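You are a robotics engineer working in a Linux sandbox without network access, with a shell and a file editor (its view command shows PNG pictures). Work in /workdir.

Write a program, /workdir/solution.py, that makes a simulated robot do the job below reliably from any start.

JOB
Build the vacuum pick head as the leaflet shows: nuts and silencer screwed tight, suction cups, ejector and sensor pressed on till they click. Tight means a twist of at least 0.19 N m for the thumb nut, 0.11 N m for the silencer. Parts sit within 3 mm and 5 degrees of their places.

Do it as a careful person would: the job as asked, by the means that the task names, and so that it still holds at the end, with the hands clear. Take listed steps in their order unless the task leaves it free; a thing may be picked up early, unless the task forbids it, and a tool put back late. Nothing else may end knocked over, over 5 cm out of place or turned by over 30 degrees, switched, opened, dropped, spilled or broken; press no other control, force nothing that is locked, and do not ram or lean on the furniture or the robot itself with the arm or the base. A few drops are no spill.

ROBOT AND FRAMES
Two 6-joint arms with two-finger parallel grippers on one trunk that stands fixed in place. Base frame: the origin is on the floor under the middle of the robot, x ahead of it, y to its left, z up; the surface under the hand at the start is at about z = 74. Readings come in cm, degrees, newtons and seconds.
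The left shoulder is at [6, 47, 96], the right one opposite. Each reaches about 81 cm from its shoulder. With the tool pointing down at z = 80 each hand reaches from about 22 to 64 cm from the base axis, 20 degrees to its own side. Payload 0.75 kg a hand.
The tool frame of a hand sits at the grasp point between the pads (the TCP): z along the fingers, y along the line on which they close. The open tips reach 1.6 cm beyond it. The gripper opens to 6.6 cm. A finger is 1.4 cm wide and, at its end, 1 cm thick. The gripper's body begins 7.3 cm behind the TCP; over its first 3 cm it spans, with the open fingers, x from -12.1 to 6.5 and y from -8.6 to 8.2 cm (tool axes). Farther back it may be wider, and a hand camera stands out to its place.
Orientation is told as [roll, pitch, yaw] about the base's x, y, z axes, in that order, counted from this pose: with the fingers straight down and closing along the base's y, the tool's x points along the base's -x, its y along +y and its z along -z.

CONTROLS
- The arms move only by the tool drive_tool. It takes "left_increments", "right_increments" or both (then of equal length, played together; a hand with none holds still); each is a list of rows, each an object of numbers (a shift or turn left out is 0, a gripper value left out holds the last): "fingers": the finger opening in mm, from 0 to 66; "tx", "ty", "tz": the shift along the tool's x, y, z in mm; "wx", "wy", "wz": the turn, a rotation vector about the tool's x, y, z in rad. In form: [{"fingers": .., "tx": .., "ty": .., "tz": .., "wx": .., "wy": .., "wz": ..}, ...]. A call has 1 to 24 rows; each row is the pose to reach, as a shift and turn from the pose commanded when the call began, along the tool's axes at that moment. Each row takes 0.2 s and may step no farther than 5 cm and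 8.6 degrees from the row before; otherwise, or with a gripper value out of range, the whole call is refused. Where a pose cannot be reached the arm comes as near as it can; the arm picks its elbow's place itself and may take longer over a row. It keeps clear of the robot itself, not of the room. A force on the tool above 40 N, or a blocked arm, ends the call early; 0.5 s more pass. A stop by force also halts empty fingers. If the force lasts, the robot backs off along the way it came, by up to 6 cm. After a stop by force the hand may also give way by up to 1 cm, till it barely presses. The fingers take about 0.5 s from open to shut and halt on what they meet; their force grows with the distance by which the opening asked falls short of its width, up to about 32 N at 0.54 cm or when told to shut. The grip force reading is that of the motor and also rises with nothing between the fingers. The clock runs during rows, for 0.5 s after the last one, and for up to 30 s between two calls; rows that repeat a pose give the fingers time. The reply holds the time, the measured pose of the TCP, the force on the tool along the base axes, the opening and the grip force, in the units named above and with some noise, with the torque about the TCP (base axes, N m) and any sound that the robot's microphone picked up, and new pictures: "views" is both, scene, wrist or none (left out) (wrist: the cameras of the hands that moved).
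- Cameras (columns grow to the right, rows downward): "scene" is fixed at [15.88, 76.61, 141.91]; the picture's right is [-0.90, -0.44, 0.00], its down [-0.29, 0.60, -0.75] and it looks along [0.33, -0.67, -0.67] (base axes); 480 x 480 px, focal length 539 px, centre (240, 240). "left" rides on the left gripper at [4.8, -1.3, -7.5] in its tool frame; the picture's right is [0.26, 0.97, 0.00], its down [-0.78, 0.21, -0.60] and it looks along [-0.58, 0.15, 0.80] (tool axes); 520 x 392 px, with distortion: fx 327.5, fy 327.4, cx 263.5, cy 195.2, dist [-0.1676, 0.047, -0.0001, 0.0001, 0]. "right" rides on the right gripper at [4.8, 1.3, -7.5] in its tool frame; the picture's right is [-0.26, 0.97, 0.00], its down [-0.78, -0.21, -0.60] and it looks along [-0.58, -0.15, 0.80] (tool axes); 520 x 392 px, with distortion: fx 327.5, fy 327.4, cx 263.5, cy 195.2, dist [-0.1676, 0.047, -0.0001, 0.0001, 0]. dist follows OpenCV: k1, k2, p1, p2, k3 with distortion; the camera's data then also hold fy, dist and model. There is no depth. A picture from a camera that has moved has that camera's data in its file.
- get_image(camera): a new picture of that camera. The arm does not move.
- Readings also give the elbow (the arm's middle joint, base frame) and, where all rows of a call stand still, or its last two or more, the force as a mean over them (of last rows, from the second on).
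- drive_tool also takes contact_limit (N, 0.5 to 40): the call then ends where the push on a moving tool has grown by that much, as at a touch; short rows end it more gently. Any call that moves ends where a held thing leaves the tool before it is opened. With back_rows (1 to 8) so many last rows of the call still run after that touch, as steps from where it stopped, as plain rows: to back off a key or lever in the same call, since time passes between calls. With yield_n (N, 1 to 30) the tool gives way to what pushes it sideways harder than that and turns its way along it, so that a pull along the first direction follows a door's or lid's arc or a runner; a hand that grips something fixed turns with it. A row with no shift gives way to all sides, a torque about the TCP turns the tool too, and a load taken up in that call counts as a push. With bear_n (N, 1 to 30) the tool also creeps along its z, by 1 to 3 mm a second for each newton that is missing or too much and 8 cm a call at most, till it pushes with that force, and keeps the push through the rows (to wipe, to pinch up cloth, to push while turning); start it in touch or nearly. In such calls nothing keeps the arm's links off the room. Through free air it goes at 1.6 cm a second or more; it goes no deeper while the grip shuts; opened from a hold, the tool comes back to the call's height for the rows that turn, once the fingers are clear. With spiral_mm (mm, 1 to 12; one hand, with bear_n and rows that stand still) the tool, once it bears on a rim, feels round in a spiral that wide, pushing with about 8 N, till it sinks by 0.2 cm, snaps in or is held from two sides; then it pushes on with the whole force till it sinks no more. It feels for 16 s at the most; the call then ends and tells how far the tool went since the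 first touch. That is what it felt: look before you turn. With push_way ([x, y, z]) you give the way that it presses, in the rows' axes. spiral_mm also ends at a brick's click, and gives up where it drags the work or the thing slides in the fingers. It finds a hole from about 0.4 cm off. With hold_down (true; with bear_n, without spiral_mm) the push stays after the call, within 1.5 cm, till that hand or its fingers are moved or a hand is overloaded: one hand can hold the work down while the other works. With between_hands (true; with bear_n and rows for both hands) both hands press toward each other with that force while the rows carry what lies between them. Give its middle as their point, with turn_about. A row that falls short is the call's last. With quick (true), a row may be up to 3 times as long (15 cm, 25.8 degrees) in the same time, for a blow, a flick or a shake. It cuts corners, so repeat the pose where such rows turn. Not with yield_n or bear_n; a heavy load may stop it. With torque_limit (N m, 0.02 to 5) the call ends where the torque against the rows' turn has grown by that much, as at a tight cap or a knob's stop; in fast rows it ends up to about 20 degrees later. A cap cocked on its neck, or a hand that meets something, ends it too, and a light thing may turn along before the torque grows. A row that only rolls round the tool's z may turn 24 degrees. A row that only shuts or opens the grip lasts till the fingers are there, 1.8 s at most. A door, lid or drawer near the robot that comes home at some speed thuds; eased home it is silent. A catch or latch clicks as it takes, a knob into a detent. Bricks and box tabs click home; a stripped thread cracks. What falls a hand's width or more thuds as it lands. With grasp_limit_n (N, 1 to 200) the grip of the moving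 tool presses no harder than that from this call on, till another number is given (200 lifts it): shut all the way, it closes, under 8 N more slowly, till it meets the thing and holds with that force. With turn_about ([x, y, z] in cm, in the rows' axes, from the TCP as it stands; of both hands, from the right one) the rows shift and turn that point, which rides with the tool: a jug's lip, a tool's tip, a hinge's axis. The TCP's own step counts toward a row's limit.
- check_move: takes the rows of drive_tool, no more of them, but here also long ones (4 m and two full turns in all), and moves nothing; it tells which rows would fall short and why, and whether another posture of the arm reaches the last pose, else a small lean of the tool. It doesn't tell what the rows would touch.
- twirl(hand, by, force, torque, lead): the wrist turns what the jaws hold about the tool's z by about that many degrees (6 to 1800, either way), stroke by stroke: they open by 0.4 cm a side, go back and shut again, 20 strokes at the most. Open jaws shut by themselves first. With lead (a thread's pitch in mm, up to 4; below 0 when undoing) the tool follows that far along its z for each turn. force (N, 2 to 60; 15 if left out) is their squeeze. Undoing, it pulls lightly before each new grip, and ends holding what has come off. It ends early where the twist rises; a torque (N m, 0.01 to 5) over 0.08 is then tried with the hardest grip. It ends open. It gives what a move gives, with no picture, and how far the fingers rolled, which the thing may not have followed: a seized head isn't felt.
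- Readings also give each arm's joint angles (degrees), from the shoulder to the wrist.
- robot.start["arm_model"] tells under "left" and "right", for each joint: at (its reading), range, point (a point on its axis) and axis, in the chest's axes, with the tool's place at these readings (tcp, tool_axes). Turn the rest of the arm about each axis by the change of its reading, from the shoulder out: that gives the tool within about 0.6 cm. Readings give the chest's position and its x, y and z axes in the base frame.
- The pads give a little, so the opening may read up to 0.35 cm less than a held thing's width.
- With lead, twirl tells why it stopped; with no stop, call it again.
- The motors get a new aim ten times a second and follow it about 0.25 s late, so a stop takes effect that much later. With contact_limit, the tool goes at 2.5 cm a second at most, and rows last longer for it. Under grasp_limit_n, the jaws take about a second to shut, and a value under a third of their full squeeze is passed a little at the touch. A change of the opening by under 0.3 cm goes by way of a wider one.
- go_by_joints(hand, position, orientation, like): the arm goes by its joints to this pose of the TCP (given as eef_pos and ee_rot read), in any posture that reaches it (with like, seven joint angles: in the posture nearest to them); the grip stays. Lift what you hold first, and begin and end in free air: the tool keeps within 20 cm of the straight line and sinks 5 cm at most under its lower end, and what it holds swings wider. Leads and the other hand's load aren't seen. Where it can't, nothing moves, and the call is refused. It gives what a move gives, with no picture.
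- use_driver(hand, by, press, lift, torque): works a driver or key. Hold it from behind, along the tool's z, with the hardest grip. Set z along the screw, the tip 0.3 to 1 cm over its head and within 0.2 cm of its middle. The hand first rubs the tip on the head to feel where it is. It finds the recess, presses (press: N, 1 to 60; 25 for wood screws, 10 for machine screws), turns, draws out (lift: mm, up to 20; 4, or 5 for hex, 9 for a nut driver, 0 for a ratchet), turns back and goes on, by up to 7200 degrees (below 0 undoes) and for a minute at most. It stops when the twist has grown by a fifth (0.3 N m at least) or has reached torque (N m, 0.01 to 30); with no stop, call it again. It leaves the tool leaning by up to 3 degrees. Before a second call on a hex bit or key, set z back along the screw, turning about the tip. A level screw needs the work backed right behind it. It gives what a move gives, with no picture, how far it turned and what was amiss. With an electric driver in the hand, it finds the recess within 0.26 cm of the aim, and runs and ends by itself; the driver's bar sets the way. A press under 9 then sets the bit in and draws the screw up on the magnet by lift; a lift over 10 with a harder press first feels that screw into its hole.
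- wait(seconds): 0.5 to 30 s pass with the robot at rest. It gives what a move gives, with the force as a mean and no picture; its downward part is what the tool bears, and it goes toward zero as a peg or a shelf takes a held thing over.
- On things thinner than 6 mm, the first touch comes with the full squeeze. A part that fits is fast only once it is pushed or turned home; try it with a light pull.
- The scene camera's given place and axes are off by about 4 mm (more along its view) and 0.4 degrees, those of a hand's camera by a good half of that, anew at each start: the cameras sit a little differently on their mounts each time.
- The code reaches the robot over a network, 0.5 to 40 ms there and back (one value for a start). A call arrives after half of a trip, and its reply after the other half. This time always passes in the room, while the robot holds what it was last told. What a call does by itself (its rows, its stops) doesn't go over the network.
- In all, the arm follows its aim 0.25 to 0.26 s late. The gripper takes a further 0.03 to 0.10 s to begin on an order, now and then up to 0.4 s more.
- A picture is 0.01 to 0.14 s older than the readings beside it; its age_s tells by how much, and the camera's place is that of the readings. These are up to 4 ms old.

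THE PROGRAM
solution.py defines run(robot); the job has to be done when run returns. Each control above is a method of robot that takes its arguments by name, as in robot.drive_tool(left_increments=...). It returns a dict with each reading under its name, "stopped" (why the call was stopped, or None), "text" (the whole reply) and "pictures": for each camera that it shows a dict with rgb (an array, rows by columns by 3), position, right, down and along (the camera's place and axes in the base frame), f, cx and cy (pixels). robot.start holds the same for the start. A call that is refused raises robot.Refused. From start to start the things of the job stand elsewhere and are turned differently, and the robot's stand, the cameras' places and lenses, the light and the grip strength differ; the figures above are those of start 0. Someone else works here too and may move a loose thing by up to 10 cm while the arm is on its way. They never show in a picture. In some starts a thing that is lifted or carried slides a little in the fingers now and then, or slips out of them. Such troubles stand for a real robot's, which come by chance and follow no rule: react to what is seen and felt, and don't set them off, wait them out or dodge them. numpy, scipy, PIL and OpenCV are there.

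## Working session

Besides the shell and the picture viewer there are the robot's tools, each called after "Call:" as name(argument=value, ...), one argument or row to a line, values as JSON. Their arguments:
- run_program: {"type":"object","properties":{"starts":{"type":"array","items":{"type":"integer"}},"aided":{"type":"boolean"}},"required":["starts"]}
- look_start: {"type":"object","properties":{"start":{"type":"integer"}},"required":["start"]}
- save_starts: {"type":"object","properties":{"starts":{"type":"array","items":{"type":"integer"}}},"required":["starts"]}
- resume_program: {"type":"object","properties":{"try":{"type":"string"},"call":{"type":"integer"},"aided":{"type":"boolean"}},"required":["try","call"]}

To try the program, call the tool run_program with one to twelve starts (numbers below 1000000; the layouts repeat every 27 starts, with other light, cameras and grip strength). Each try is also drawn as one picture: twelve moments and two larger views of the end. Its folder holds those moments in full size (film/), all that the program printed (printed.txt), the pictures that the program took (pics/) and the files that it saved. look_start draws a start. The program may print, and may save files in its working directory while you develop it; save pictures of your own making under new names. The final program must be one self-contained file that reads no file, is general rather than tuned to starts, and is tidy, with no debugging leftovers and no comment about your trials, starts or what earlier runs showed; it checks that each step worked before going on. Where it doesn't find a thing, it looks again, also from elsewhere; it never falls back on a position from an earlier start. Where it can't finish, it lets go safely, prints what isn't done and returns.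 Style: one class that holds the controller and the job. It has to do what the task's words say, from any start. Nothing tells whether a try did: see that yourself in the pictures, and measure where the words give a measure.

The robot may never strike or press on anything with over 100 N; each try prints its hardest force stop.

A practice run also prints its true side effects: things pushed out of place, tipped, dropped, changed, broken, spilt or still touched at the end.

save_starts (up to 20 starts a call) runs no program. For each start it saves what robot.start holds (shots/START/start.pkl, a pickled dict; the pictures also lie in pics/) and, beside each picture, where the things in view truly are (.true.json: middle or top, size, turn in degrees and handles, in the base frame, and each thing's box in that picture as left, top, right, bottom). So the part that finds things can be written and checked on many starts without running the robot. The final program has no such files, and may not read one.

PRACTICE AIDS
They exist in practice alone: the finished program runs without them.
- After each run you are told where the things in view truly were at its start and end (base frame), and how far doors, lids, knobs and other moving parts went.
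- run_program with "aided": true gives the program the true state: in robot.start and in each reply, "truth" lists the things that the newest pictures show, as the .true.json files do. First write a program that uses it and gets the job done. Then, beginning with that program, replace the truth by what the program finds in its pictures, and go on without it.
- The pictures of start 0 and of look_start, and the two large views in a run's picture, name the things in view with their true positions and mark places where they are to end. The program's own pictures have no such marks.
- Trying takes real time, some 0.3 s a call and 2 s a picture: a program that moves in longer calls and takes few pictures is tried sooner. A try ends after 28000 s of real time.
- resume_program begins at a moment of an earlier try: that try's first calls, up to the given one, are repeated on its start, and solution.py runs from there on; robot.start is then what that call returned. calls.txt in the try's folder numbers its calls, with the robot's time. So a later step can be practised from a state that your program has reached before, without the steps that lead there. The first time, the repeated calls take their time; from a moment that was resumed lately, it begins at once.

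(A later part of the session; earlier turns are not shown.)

Call:
run_program(
  starts=[216,217,218,219,220,221,222,223,224,225,226,227],
)

```text
start 216: the program ran to its end; ended at 1073 s after 667 calls; force stops 0; side effects: none; picture: runs/032_start216/film.png
truly, at the start (base frame, cm): pick head body middle [42.7, 2.8, 76.4], turned 79.0 degrees; brass stem middle [36.3, 45.8, 76.6], turned 57.0 degrees; brass stem middle [26.5, 30.7, 76.6], turned -69.0 degrees; brass stem middle [56.9, 16.7, 76.6], turned -136.0 degrees; brass stem middle [29.0, -0.1, 76.6], turned -88.0 degrees; retaining strip middle [52.6, -34.7, 75.6], turned -99.0 degrees; thumb nut middle [49.7, -18.2, 74.7], turned -1.0 degrees; thumb nut middle [29.1, -34.9, 74.7], turned 150.0 degrees; silencer middle [70.4, -22.2, 76.2], turned -45.0 degrees; ejector cartridge middle [55.1, -5.9, 75.6], turned -42.0 degrees; vacuum sensor middle [30.4, -14.1, 75.6], turned 101.0 degrees; suction cup middle [61.2, 12.4, 74.9], turned 105.0 degrees; suction cup middle [26.7, 22.1, 74.9], turned 22.0 degrees; suction cup middle [30.6, 12.4, 74.9], turned 92.0 degrees; suction cup middle [36.3, 32.4, 74.9], turned 152.0 degrees; fitting stand middle [40.5, -27.0, 75.0], turned -90.0 degrees
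truly, at the end (base frame, cm): pick head body middle [41.9, 3.1, 76.4], turned 79.0 degrees; brass stem middle [45.2, 5.1, 78.0], turned 91.0 degrees; brass stem middle [46.1, 10.0, 78.0], turned -66.0 degrees; brass stem middle [44.3, 0.2, 78.0], turned -157.0 degrees; brass stem middle [43.3, -4.8, 78.0], turned -99.0 degrees; retaining strip middle [44.8, 2.7, 77.3], turned 79.0 degrees; thumb nut middle [47.0, 14.8, 78.4], turned 9.0 degrees; thumb nut middle [42.4, -9.6, 78.4], turned 140.0 degrees; silencer middle [38.7, 3.7, 78.0], turned 88.0 degrees; ejector cartridge middle [37.7, -1.7, 76.7], turned 38.0 degrees; vacuum sensor middle [39.7, 9.1, 77.2], turned 79.0 degrees; suction cup middle [46.1, 10.0, 81.0], turned 169.0 degrees; suction cup middle [45.2, 5.1, 81.0], turned 87.0 degrees; suction cup middle [44.3, 0.2, 81.0], turned 96.0 degrees; suction cup middle [43.3, -4.7, 81.0], turned -17.0 degrees; fitting stand middle [40.5, -27.0, 75.0], turned -90.0 degrees
The pick head is built.

start 217: the program ran to its end; ended at 1715 s after 1071 calls; force stops 0; side effects: none; picture: runs/032_start217/film.png
truly, at the start (base frame, cm): pick head body middle [38.5, -8.9, 76.4], turned -176.0 degrees; brass stem middle [57.2, 21.0, 76.6], turned -13.0 degrees; brass stem middle [56.2, 25.5, 76.6], turned 174.0 degrees; brass stem middle [46.7, 3.2, 76.6], turned 132.0 degrees; retaining strip middle [58.0, -44.2, 75.4], turned -85.0 degrees; thumb nut middle [59.0, -3.3, 74.7], turned 57.0 degrees; thumb nut middle [31.4, -40.9, 74.7], turned -163.0 degrees; silencer middle [55.8, -18.8, 76.2], turned 67.0 degrees; ejector cartridge middle [29.8, -32.6, 75.6], turned -3.0 degrees; vacuum sensor middle [35.8, -25.1, 76.2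], turned -65.0 degrees; suction cup middle [42.2, 11.3, 74.9], turned -167.0 degrees; suction cup middle [34.4, 1.0, 74.9], turned 3.0 degrees; suction cup middle [51.4, 10.9, 74.9], turned 21.0 degrees; suction cup middle [54.8, 5.2, 74.9], turned -134.0 degrees; fitting stand middle [40.1, -32.4, 75.0], turned -90.0 degrees; strip rest middle [59.1, -35.5, 74.6], turned -122.0 degrees
truly, at the end (base frame, cm): pick head body middle [37.3, -14.4, 76.4], turned -178.0 degrees; brass stem middle [39.6, -11.4, 78.0], turned -71.0 degrees; brass stem middle [29.7, -11.8, 78.0], turned 132.0 degrees; brass stem middle [34.6, -11.6, 78.0], turned -161.0 degrees; brass stem middle [44.6, -11.2, 78.0], turned 134.0 degrees; retaining strip middle [37.2, -11.5, 77.3], turned -178.0 degrees; thumb nut middle [24.8, -12.1, 78.4], turned 98.0 degrees; thumb nut middle [49.5, -11.1, 78.4], turned 33.0 degrees; silencer middle [37.4, -17.7, 78.0], turned 84.0 degrees; ejector cartridge middle [42.9, -17.4, 76.7], turned 14.0 degrees; vacuum sensor middle [31.9, -17.9, 77.2], turned 2.0 degrees; suction cup middle [39.6, -11.4, 81.0], turned 75.0 degrees; suction cup middle [44.6, -11.2, 81.0], turned -10.0 degrees; suction cup middle [29.7, -11.8, 81.0], turned -21.0 degrees; suction cup middle [34.6, -11.6, 81.0], turned -147.0 degrees; fitting stand middle [40.1, -32.4, 75.0], turned -90.0 degrees
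The pick head is built.

start 218: the program ran to its end; ended at 1192 s after 754 calls; force stops 0; side effects: none; picture: runs/032_start218/film.png
truly, at the start (base frame, cm): pick head body middle [53.0, -2.2, 76.4], turned -9.0 degrees; brass stem middle [65.9, 24.4, 76.6], turned -149.0 degrees; brass stem middle [48.2, 48.5, 76.6], turned 15.0 degrees; brass stem middle [48.1, 10.2, 76.6], turned 0.0 degrees; brass stem middle [51.8, 15.3, 76.6], turned 55.0 degrees; retaining strip middle [59.3, -29.0, 75.6], turned -86.0 degrees; thumb nut middle [66.7, -25.0, 74.7], turned -60.0 degrees; thumb nut middle [44.1, -34.6, 74.7], turned 117.0 degrees; silencer middle [46.3, -18.2, 76.8], turned 143.0 degrees; ejector cartridge middle [34.1, 9.5, 75.6], turned 125.0 degrees; vacuum sensor middle [32.2, -24.8, 75.6], turned 104.0 degrees; suction cup middle [40.2, 42.2, 74.9], turned 1.0 degrees; suction cup middle [71.3, 24.6, 74.9], turned -163.0 degrees; suction cup middle [43.3, 10.2, 74.9], turned -149.0 degrees; suction cup middle [31.9, 32.3, 74.9], turned -69.0 degrees; fitting stand middle [47.2, -21.7, 75.0], turned -100.0 degrees
truly, at the end (base frame, cm): pick head body middle [39.2, 4.2, 76.4], turned -66.0 degrees; brass stem middle [39.5, -3.7, 78.0], turned 170.0 degrees; brass stem middle [37.5, 0.8, 78.0], turned -36.0 degrees; brass stem middle [35.5, 5.4, 78.0], turned -8.0 degrees; brass stem middle [33.5, 10.0, 78.0], turned 34.0 degrees; retaining strip middle [36.5, 3.1, 77.3], turned 114.0 degrees; thumb nut middle [41.5, -8.3, 78.4], turned 149.0 degrees; thumb nut middle [31.6, 14.5, 78.4], turned 140.0 degrees; silencer middle [42.2, 5.5, 78.0], turned -174.0 degrees; ejector cartridge middle [39.9, 10.6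, 76.7], turned 118.0 degrees; vacuum sensor middle [44.4, 0.5, 77.2], turned -66.0 degrees; suction cup middle [33.5, 10.0, 81.0], turned -81.0 degrees; suction cup middle [39.5, -3.7, 81.0], turned -125.0 degrees; suction cup middle [37.5, 0.8, 81.0], turned 159.0 degrees; suction cup middle [35.5, 5.4, 81.0], turned -89.0 degrees; stem stand middle [50.5, 32.0, 74.9], turned -90.0 degrees
The pick head is built.

start 219: the program ran to its end; ended at 1314 s after 766 calls; force stops 0; side effects: none; picture: runs/032_start219/film.png
truly, at the start (base frame, cm): pick head body middle [41.8, -7.2, 76.4], turned 88.0 degrees; brass stem middle [46.3, 13.5, 76.6], turned -130.0 degrees; brass stem middle [54.2, 30.7, 76.6], turned 174.0 degrees; brass stem middle [29.4, 5.0, 76.6], turned 62.0 degrees; brass stem middle [33.5, 13.8, 76.6], turned 50.0 degrees; retaining strip middle [29.2, -33.2, 74.4], turned -101.0 degrees; thumb nut middle [53.3, 4.7, 74.7], turned -129.0 degrees; thumb nut middle [43.3, -28.6, 75.3], turned -114.0 degrees; silencer middle [27.4, -11.4, 76.2], turned -124.0 degrees; ejector cartridge middle [56.4, -6.4, 75.6], turned -134.0 degrees; vacuum sensor middle [71.5, -22.8, 75.6], turned 133.0 degrees; suction cup middle [53.9, 0.0, 74.9], turned 7.0 degrees; suction cup middle [58.5, 11.0, 74.9], turned 144.0 degrees; suction cup middle [49.5, 27.3, 75.0], turned 74.0 degrees; suction cup middle [48.9, 20.5, 75.1], turned -112.0 degrees; fitting stand middle [40.5, -32.0, 75.0], turned -90.0 degrees
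truly, at the end (base frame, cm): pick head body middle [41.2, -7.0, 76.4], turned 89.0 degrees; brass stem middle [44.1, -4.6, 78.0], turned -161.0 degrees; brass stem middle [44.2, 0.5, 78.0], turned 143.0 degrees; brass stem middle [44.0, -14.5, 78.0], turned 46.0 degrees; brass stem middle [44.0, -9.5, 78.0], turned 49.0 degrees; retaining strip middle [44.1, -7.0, 77.3], turned 89.0 degrees; thumb nut middle [44.2, 5.3, 78.4], turned 59.0 degrees; thumb nut middle [43.9, -19.5, 78.4], turned -163.0 degrees; silencer middle [38.0, -7.0, 78.0], turned -119.0 degrees; ejector cartridge middle [37.9, -12.5, 76.6], turned 91.0 degrees; vacuum sensor middle [38.0, -1.5, 77.2], turned 90.0 degrees; suction cup middle [44.0, -14.5, 81.0], turned 80.0 degrees; suction cup middle [44.0, -9.5, 81.0], turned 143.0 degrees; suction cup middle [44.2, 0.5, 81.0], turned -69.0 degrees; suction cup middle [44.1, -4.6, 81.0], turned 161.0 degrees; stem stand middle [42.8, 31.4, 74.9], turned -99.0 degrees
The pick head is built.

start 220: the program ran to its end; ended at 1185 s after 751 calls; force stops 0; side effects: none; picture: runs/032_start220/film.png
truly, at the start (base frame, cm): pick head body middle [48.3, -10.6, 76.4], turned 180.0 degrees; brass stem middle [45.1, 4.0, 76.6], turned 104.0 degrees; brass stem middle [44.7, 44.5, 76.6], turned -84.0 degrees; brass stem middle [48.4, 10.0, 76.6], turned 54.0 degrees; brass stem middle [47.0, 15.4, 76.6], turned 161.0 degrees; retaining strip middle [58.9, -36.0, 75.6], turned -87.0 degrees; thumb nut middle [52.1, -22.1, 74.7], turned -38.0 degrees; thumb nut middle [28.2, -17.9, 74.7], turned -74.0 degrees; silencer middle [26.8, -29.1, 76.2], turned -156.0 degrees; ejector cartridge middle [41.9, -0.5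, 75.6], turned 161.0 degrees; vacuum sensor middle [50.9, -39.7, 75.6], turned 45.0 degrees; suction cup middle [48.5, 30.0, 74.9], turned -133.0 degrees; suction cup middle [44.0, 26.6, 75.1], turned -127.0 degrees; suction cup middle [56.2, 4.4, 74.9], turned 39.0 degrees; suction cup middle [36.3, -0.3, 74.9], turned 54.0 degrees; stem stand middle [34.0, 24.7, 74.9], turned -126.0 degrees
truly, at the end (base frame, cm): pick head body middle [36.6, -13.9, 76.4], turned 180.0 degrees; brass stem middle [44.1, -11.1, 78.0], turned 79.0 degrees; brass stem middle [29.1, -11.1, 78.0], turned 160.0 degrees; brass stem middle [39.1, -11.0, 78.0], turned 10.0 degrees; brass stem middle [34.1, -11.0, 78.0], turned 105.0 degrees; retaining strip middle [36.5, -11.0, 77.3], turned -180.0 degrees; thumb nut middle [24.2, -11.0, 78.4], turned -33.0 degrees; thumb nut middle [49.0, -11.1, 78.4], turned -112.0 degrees; silencer middle [36.6, -17.1, 78.0], turned -155.0 degrees; ejector cartridge middle [42.1, -17.2, 76.6], turned 12.0 degrees; vacuum sensor middle [31.1, -17.1, 77.2], turned 0.0 degrees; suction cup middle [39.1, -11.0, 81.0], turned -41.0 degrees; suction cup middle [29.1, -11.1, 81.0], turned 96.0 degrees; suction cup middle [34.1, -11.0, 81.0], turned 24.0 degrees; suction cup middle [44.1, -11.1, 81.0], turned 40.0 degrees; stem stand middle [34.0, 24.7, 74.9], turned -126.0 degrees
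The pick head is built.

start 221: the program ran to its end; ended at 1075 s after 656 calls; force stops 0; side effects: none; picture: runs/032_start221/film.png
truly, at the start (base frame, cm): pick head body middle [30.1, 8.7, 76.4], turned 90.0 degrees; brass stem middle [53.2, 12.9, 76.6], turned -104.0 degrees; brass stem middle [41.5, 7.7, 76.6], turned 161.0 degrees; brass stem middle [36.7, -14.8, 76.6], turned -127.0 degrees; brass stem middle [48.3, -8.8, 76.6], turned -110.0 degrees; retaining strip middle [58.4, -33.5, 75.6], turned 104.0 degrees; thumb nut middle [46.6, -18.0, 74.7], turned 122.0 degrees; thumb nut middle [41.0, -45.2, 75.0], turned -109.0 degrees; silencer middle [29.3, -19.8, 76.2], turned -105.0 degrees; ejector cartridge middle [33.5, -8.9, 75.6], turned 49.0 degrees; vacuum sensor middle [48.6, -4.0, 75.6], turned -5.0 degrees; suction cup middle [34.7, 40.3, 74.9], turned 56.0 degrees; suction cup middle [59.3, 11.5, 74.9], turned -11.0 degrees; suction cup middle [34.7, 26.9, 74.9], turned 0.0 degrees; suction cup middle [39.7, -4.1, 74.9], turned 109.0 degrees; stem stand middle [45.5, 27.0, 74.9], turned -90.0 degrees
truly, at the end (base frame, cm): pick head body middle [29.6, 8.4, 76.4], turned 90.0 degrees; brass stem middle [32.4, 10.9, 78.0], turned -133.0 degrees; brass stem middle [32.4, 0.9, 78.0], turned 145.0 degrees; brass stem middle [32.4, 5.9, 78.0], turned -112.0 degrees; brass stem middle [32.5, 15.9, 78.0], turned -112.0 degrees; retaining strip middle [32.5, 8.4, 77.3], turned -90.0 degrees; thumb nut middle [32.3, -4.0, 78.4], turned 133.0 degrees; thumb nut middle [32.5, 20.8, 78.4], turned 19.0 degrees; silencer middle [26.3, 8.5, 78.0], turned 75.0 degrees; ejector cartridge middle [26.3, 3.0, 76.7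], turned 34.0 degrees; vacuum sensor middle [26.4, 14.0, 77.2], turned -90.0 degrees; suction cup middle [32.4, 10.9, 81.0], turned 10.0 degrees; suction cup middle [32.5, 15.9, 81.0], turned -42.0 degrees; suction cup middle [32.4, 5.9, 81.0], turned -30.0 degrees; suction cup middle [32.4, 0.9, 81.0], turned 109.0 degrees; stem stand middle [45.5, 27.0, 74.9], turned -90.0 degrees
The pick head is built.

start 222: the program ran to its end; ended at 1155 s after 721 calls; force stops 0; side effects: none; picture: runs/032_start222/film.png
truly, at the start (base frame, cm): pick head body middle [40.3, -6.0, 76.4], turned -110.0 degrees; brass stem middle [40.1, 17.5, 76.6], turned -78.0 degrees; brass stem middle [32.4, 25.3, 76.6], turned 115.0 degrees; brass stem middle [30.8, 18.1, 76.6], turned 72.0 degrees; brass stem middle [54.3, 3.4, 76.6], turned 110.0 degrees; retaining strip middle [58.5, -32.1, 75.5], turned -100.0 degrees; thumb nut middle [42.8, -39.4, 75.3], turned 162.0 degrees; thumb nut middle [74.9, -30.9, 74.7], turned -158.0 degrees; silencer middle [69.7, -23.9, 76.2], turned -22.0 degrees; ejector cartridge middle [52.0, -28.0, 75.6], turned -16.0 degrees; vacuum sensor middle [36.7, -45.2, 75.6], turned -6.0 degrees; suction cup middle [60.9, 41.9, 74.9], turned -46.0 degrees; suction cup middle [58.0, 18.2, 74.9], turned -47.0 degrees; suction cup middle [56.6, -6.5, 74.9], turned -82.0 degrees; suction cup middle [57.9, 8.9, 74.9], turned -23.0 degrees; fitting stand middle [45.5, -32.0, 75.0], turned -90.0 degrees
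truly, at the end (base frame, cm): pick head body middle [39.8, -5.5, 76.4], turned -108.0 degrees; brass stem middle [39.4, 2.5, 78.0], turned -82.0 degrees; brass stem middle [37.9, -2.2, 78.0], turned 52.0 degrees; brass stem middle [36.3, -7.0, 78.0], turned -7.0 degrees; brass stem middle [34.8, -11.8, 78.0], turned 76.0 degrees; retaining strip middle [37.1, -4.7, 77.3], turned -108.0 degrees; thumb nut middle [40.9, 7.2, 78.4], turned -148.0 degrees; thumb nut middle [33.2, -16.4, 78.4], turned -174.0 degrees; silencer middle [42.9, -6.5, 78.0], turned -25.0 degrees; ejector cartridge middle [44.6, -1.3, 76.7], turned -145.0 degrees; vacuum sensor middle [41.2, -11.7, 77.2], turned 72.0 degrees; suction cup middle [39.4, 2.5, 81.0], turned -95.0 degrees; suction cup middle [37.9, -2.2, 81.0], turned -95.0 degrees; suction cup middle [36.3, -7.0, 81.0], turned -70.0 degrees; suction cup middle [34.8, -11.8, 81.0], turned -56.0 degrees; fitting stand middle [45.5, -32.0, 75.0], turned -90.0 degrees
The pick head is built.

start 223: the program ran to its end; ended at 1256 s after 733 calls; force stops 0; side effects: none; picture: runs/032_start223/film.png
truly, at the start (base frame, cm): pick head body middle [38.6, -14.0, 76.4], turned -136.0 degrees; brass stem middle [56.0, 21.2, 76.6], turned -173.0 degrees; brass stem middle [57.9, 33.8, 76.6], turned -14.0 degrees; brass stem middle [41.0, 34.9, 76.6], turned -21.0 degrees; retaining strip middle [54.6, -53.3, 75.6], turned 77.0 degrees; thumb nut middle [39.9, -30.9, 74.7], turned -89.0 degrees; thumb nut middle [37.8, -53.1, 74.7], turned 69.0 degrees; silencer middle [58.3, -25.8, 76.2], turned 94.0 degrees; ejector cartridge middle [57.9, -8.6, 75.6], turned 27.0 degrees; vacuum sensor middle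 [61.7, -32.6, 75.6], turned -121.0 degrees; suction cup middle [62.4, 8.9, 74.9], turned -106.0 degrees; suction cup middle [57.5, 10.2, 74.9], turned 8.0 degrees; suction cup middle [60.9, -1.3, 74.9], turned 146.0 degrees; suction cup middle [61.0, 4.0, 74.9], turned 138.0 degrees; stem stand middle [45.5, 17.0, 74.9], turned -90.0 degrees; fitting stand middle [40.5, -42.0, 75.0], turned -90.0 degrees
truly, at the end (base frame, cm): pick head body middle [35.8, -16.3, 76.4], turned -137.0 degrees; brass stem middle [32.0, -16.0, 78.0], turned 111.0 degrees; brass stem middle [35.6, -12.5, 78.0], turned 176.0 degrees; brass stem middle [28.4, -19.5, 78.0], turned -149.0 degrees; brass stem middle [39.3, -9.1, 78.0], turned -127.0 degrees; retaining strip middle [33.9, -14.3, 77.3], turned 43.0 degrees; thumb nut middle [24.8, -22.8, 78.4], turned 79.0 degrees; thumb nut middle [42.8, -5.7, 78.4], turned 152.0 degrees; silencer middle [38.0, -18.7, 78.0], turned 51.0 degrees; ejector cartridge middle [42.0, -14.9, 76.6], turned -170.0 degrees; vacuum sensor middle [34.0, -22.5, 77.2], turned -137.0 degrees; suction cup middle [35.6, -12.5, 81.0], turned -106.0 degrees; suction cup middle [39.3, -9.1, 81.0], turned -23.0 degrees; suction cup middle [28.4, -19.4, 81.0], turned 11.0 degrees; suction cup middle [32.0, -16.0, 81.0], turned 100.0 degrees; fitting stand middle [40.5, -42.0, 75.0], turned -90.0 degrees
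The pick head is built.

start 224: the program ran to its end; ended at 1260 s after 780 calls; force stops 0; side effects: none; picture: runs/032_start224/film.png
truly, at the start (base frame, cm): pick head body middle [43.8, -3.4, 76.4], turned -98.0 degrees; brass stem middle [32.3, 37.2, 76.6], turned -83.0 degrees; brass stem middle [57.5, 10.0, 76.6], turned -127.0 degrees; brass stem middle [26.6, 25.8, 76.6], turned -146.0 degrees; brass stem middle [32.2, 6.2, 76.6], turned 103.0 degrees; retaining strip middle [53.3, -35.6, 75.6], turned -85.0 degrees; thumb nut middle [60.2, -40.9, 74.7], turned 72.0 degrees; thumb nut middle [41.2, -47.5, 74.7], turned 18.0 degrees; silencer middle [28.0, -24.3, 76.2], turned -89.0 degrees; ejector cartridge middle [39.3, -26.0, 76.2], turned 61.0 degrees; vacuum sensor middle [42.9, -21.6, 75.1], turned 3.0 degrees; suction cup middle [28.8, 1.1, 74.9], turned 4.0 degrees; suction cup middle [61.8, 17.8, 74.9], turned -173.0 degrees; suction cup middle [53.7, 34.3, 75.0], turned 148.0 degrees; suction cup middle [29.8, -5.9, 74.9], turned 5.0 degrees; fitting stand middle [40.9, -33.0, 75.0], turned -88.0 degrees
truly, at the end (base frame, cm): pick head body middle [41.2, -5.0, 76.4], turned -97.0 degrees; brass stem middle [37.4, -12.1, 78.0], turned -45.0 degrees; brass stem middle [38.1, -7.1, 78.0], turned -150.0 degrees; brass stem middle [38.7, -2.2, 78.0], turned -79.0 degrees; brass stem middle [39.4, 2.8, 78.0], turned 111.0 degrees; retaining strip middle [38.4, -4.7, 77.3], turned -97.0 degrees; thumb nut middle [36.8, -16.9, 78.4], turned 76.0 degrees; thumb nut middle [40.0, 7.7, 78.4], turned -76.0 degrees; silencer middle [44.5, -5.4, 78.0], turned -70.0 degrees; ejector cartridge middle [45.1, 0.0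, 76.6], turned -140.0 degrees; vacuum sensor middle [43.8, -10.9, 77.2], turned 83.0 degrees; suction cup middle [38.7, -2.2, 81.0], turned -4.0 degrees; suction cup middle [38.1, -7.1, 81.0], turned 164.0 degrees; suction cup middle [37.4, -12.1, 81.0], turned 22.0 degrees; suction cup middle [39.4, 2.8, 81.0], turned 27.0 degrees; stem stand middle [48.2, 24.4, 74.9], turned -107.0 degrees
The pick head is built.

start 225: the program ran to its end; ended at 1226 s after 758 calls; force stops 0; side effects: none; picture: runs/032_start225/film.png
truly, at the start (base frame, cm): pick head body middle [53.5, -9.0, 76.4], turned 3.0 degrees; brass stem middle [34.3, -5.2, 76.6], turned -55.0 degrees; brass stem middle [37.5, 8.9, 76.6], turned -56.0 degrees; brass stem middle [45.9, 3.6, 76.6], turned -79.0 degrees; brass stem middle [46.9, 7.5, 76.6], turned 100.0 degrees; retaining strip middle [64.7, -40.0, 75.6], turned -79.0 degrees; thumb nut middle [31.3, -22.0, 74.7], turned -179.0 degrees; thumb nut middle [52.0, -19.2, 74.7], turned 3.0 degrees; silencer middle [42.7, -34.9, 76.8], turned 173.0 degrees; ejector cartridge middle [33.9, -27.4, 75.6], turned -116.0 degrees; vacuum sensor middle [53.6, -28.1, 75.6], turned 133.0 degrees; suction cup middle [62.7, 2.0, 74.9], turned -82.0 degrees; suction cup middle [59.5, 9.2, 74.9], turned -144.0 degrees; suction cup middle [64.8, 17.0, 74.9], turned 28.0 degrees; suction cup middle [66.4, 34.5, 74.9], turned 69.0 degrees; fitting stand middle [47.2, -41.1, 75.0], turned -96.0 degrees
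truly, at the end (base frame, cm): pick head body middle [43.8, -14.7, 76.4], turned -15.0 degrees; brass stem middle [35.8, -15.5, 78.0], turned -72.0 degrees; brass stem middle [40.6, -16.8, 78.0], turned -47.0 degrees; brass stem middle [45.4, -18.2, 78.0], turned -116.0 degrees; brass stem middle [50.2, -19.5, 78.0], turned 109.0 degrees; retaining strip middle [43.0, -17.5, 77.3], turned -15.0 degrees; thumb nut middle [55.0, -20.8, 78.4], turned 142.0 degrees; thumb nut middle [31.1, -14.2, 78.4], turned -2.0 degrees; silencer middle [44.7, -11.6, 78.0], turned -145.0 degrees; ejector cartridge middle [39.4, -10.1, 76.6], turned -101.0 degrees; vacuum sensor middle [50.0, -13.0, 77.2], turned 164.0 degrees; suction cup middle [45.4, -18.2, 81.0], turned -54.0 degrees; suction cup middle [40.6, -16.8, 81.0], turned 155.0 degrees; suction cup middle [35.8, -15.5, 81.0], turned -33.0 degrees; suction cup middle [50.2, -19.5, 81.0], turned -8.0 degrees; stem stand middle [50.5, 22.0, 74.9], turned -90.0 degrees
The pick head is built.

start 226: the program ran to its end; ended at 1124 s after 721 calls; force stops 0; side effects: none; picture: runs/032_start226/film.png
truly, at the start (base frame, cm): pick head body middle [45.5, 2.1, 76.4], turned -91.0 degrees; brass stem middle [56.6, 19.4, 76.6], turned -143.0 degrees; brass stem middle [27.4, -4.5, 76.6], turned 60.0 degrees; brass stem middle [29.9, 8.5, 76.6], turned 157.0 degrees; brass stem middle [57.3, -6.3, 76.6], turned -158.0 degrees; retaining strip middle [56.4, -32.5, 75.5], turned 82.0 degrees; thumb nut middle [30.2, -10.9, 74.7], turned 156.0 degrees; thumb nut middle [40.2, -19.4, 75.3], turned 165.0 degrees; silencer middle [29.7, 1.9, 76.2], turned 104.0 degrees; ejector cartridge middle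 [20.8, -4.6, 75.6], turned -66.0 degrees; vacuum sensor middle [44.4, -38.4, 75.6], turned -62.0 degrees; suction cup middle [53.8, 46.0, 74.9], turned 19.0 degrees; suction cup middle [28.1, 16.9, 74.9], turned -136.0 degrees; suction cup middle [56.2, 13.2, 74.9], turned -141.0 degrees; suction cup middle [34.2, 0.0, 74.9], turned -163.0 degrees; stem stand middle [40.5, 32.0, 74.9], turned -90.0 degrees
truly, at the end (base frame, cm): pick head body middle [42.3, 6.0, 76.4], turned -90.0 degrees; brass stem middle [39.5, 8.4, 78.0], turned -172.0 degrees; brass stem middle [39.4, 3.5, 78.0], turned 63.0 degrees; brass stem middle [39.4, 13.5, 78.0], turned 172.0 degrees; brass stem middle [39.5, -1.5, 78.0], turned -142.0 degrees; retaining strip middle [39.4, 6.0, 77.3], turned -90.0 degrees; thumb nut middle [39.5, -6.4, 78.4], turned 146.0 degrees; thumb nut middle [39.4, 18.4, 78.4], turned 12.0 degrees; silencer middle [45.5, 6.0, 78.0], turned 128.0 degrees; ejector cartridge middle [45.5, 11.5, 76.6], turned 70.0 degrees; vacuum sensor middle [45.6, 0.5, 77.2], turned 90.0 degrees; suction cup middle [39.4, 13.5, 81.0], turned -25.0 degrees; suction cup middle [39.5, 8.4, 81.0], turned -135.0 degrees; suction cup middle [39.4, 3.5, 81.0], turned -170.0 degrees; suction cup middle [39.5, -1.5, 81.0], turned 97.0 degrees; stem stand middle [40.5, 32.0, 74.9], turned -90.0 degrees
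The pick head is built.

start 227: the program ran to its end; ended at 1243 s after 773 calls; force stops 1, the hardest at 47 N; side effects: none; picture: runs/032_start227/film.png
truly, at the start (base frame, cm): pick head body middle [37.9, -7.0, 76.4], turned -91.0 degrees; brass stem middle [55.4, -5.5, 76.6], turned 28.0 degrees; brass stem middle [58.7, 26.1, 76.6], turned -170.0 degrees; brass stem middle [46.7, 11.8, 76.6], turned -175.0 degrees; brass stem middle [26.1, 29.5, 76.6], turned 153.0 degrees; retaining strip middle [28.3, -38.9, 74.4], turned -82.0 degrees; thumb nut middle [49.6, 5.2, 74.7], turned 159.0 degrees; thumb nut middle [59.2, -23.4, 74.7], turned 52.0 degrees; silencer middle [62.4, -32.7, 76.2], turned -129.0 degrees; ejector cartridge middle [35.5, -44.7, 75.6], turned 156.0 degrees; vacuum sensor middle [51.9, -25.3, 75.6], turned 92.0 degrees; suction cup middle [48.2, 39.6, 74.9], turned -14.0 degrees; suction cup middle [50.6, 33.6, 75.5], turned -5.0 degrees; suction cup middle [55.8, 19.3, 74.9], turned -102.0 degrees; suction cup middle [31.1, 11.9, 74.9], turned -128.0 degrees; fitting stand middle [40.5, -32.0, 75.0], turned -90.0 degrees
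truly, at the end (base frame, cm): pick head body middle [38.0, -6.7, 76.4], turned -93.0 degrees; brass stem middle [35.0, -9.1, 78.0], turned 26.0 degrees; brass stem middle [35.5, 0.9, 78.0], turned 149.0 degrees; brass stem middle [34.7, -14.0, 78.0], turned 109.0 degrees; brass stem middle [35.2, -4.1, 78.0], turned -136.0 degrees; retaining strip middle [35.2, -6.6, 77.3], turned -93.0 degrees; thumb nut middle [35.7, 5.8, 78.4], turned -30.0 degrees; thumb nut middle [34.5, -19.0, 78.4], turned -167.0 degrees; silencer middle [41.2, -6.9, 78.0], turned -102.0 degrees; ejector cartridge middle [41.5, -1.4, 76.6], turned -156.0 degrees; vacuum sensor middle [41.0, -12.4, 77.2], turned 87.0 degrees; suction cup middle [35.2, -4.1, 81.0], turned -62.0 degrees; suction cup middle [34.7, -14.0, 81.0], turned 157.0 degrees; suction cup middle [35.5, 0.9, 81.0], turned -135.0 degrees; suction cup middle [35.0, -9.1, 81.0], turned -131.0 degrees; fitting stand middle [40.5, -32.0, 75.0], turned -90.0 degrees
The pick head is built.
```

```bash
cd /workdir; ls runs/032_start227 | head -20; ls runs/032_start227/pics | wc -l; grep -n -i -E "stop|force" runs/032_start227/calls.txt | head -20; head -c 600 runs/032_start227/calls.txt; cat calls.py
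```

```text
calls.txt
film
film.png
pics
printed.txt
solution.py
410
1 0.2 s get_image
2 8.2 s drive_tool
3 11.4 s drive_tool
4 11.4 s get_image
5 13.5 s drive_tool
6 13.5 s get_image
7 15.5 s drive_tool
8 15.6 s get_image
9 17.6 s drive_tool
10 17.6 s get_image
11 19.4 s drive_tool
12 19.5 s get_image
13 21.7 s drive_tool
14 21.8 s get_image
15 23.8 s drive_tool
16 25.2 s drive_tool
17 25.2 s get_image
18 27.3 s drive_tool
19 27.3 s get_image
20 29.3 s drive_tool
21 29.4 s get_image
22 31.6 s drive_tool
23 31.6 s get_image
24 33.4 s drive_tool
25 33.5 s get_image
26 35.7 s drive_tool
27 35.7 s get_image
28 45.5 s drive_tool
29 45.5 s get_image
30 51.5 s drive_from off import *
L=load(sys.argv[1]); a,b=int(sys.argv[2]),int(sys.argv[3]); 
for i in range(a,b+1):
    n,k,o=L[i]
    hs=[h for h in('left','right') if h+'_increments' in k] or [k.get('camera')]
    h=hs[0]
    if h not in('left','right') or 'clock' not in o: print(i,n,k); continue
    rows=k.get(h+'_increments',[]); r=rows[-1] if rows else {}
    print(i,h[0],len(rows),'%.1f'%o['clock'],np.array([r.get(q,0) for q in('tx','ty','tz')])/10,'pos',np.array(o[h+'_eef_pos']),'J',np.delete(o[h+'_joint angles'],2).round(1),'F',np.array(o[h+'_contact_force']),'g',o[h+'_finger_gap'],(o['stopped'] or '')[:60], ' | '.join(l[:200] for l in o['text'].splitlines() if ':' not in l[:22] or 'short' in l)[:260] if len(sys.argv)>4 else '')
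```

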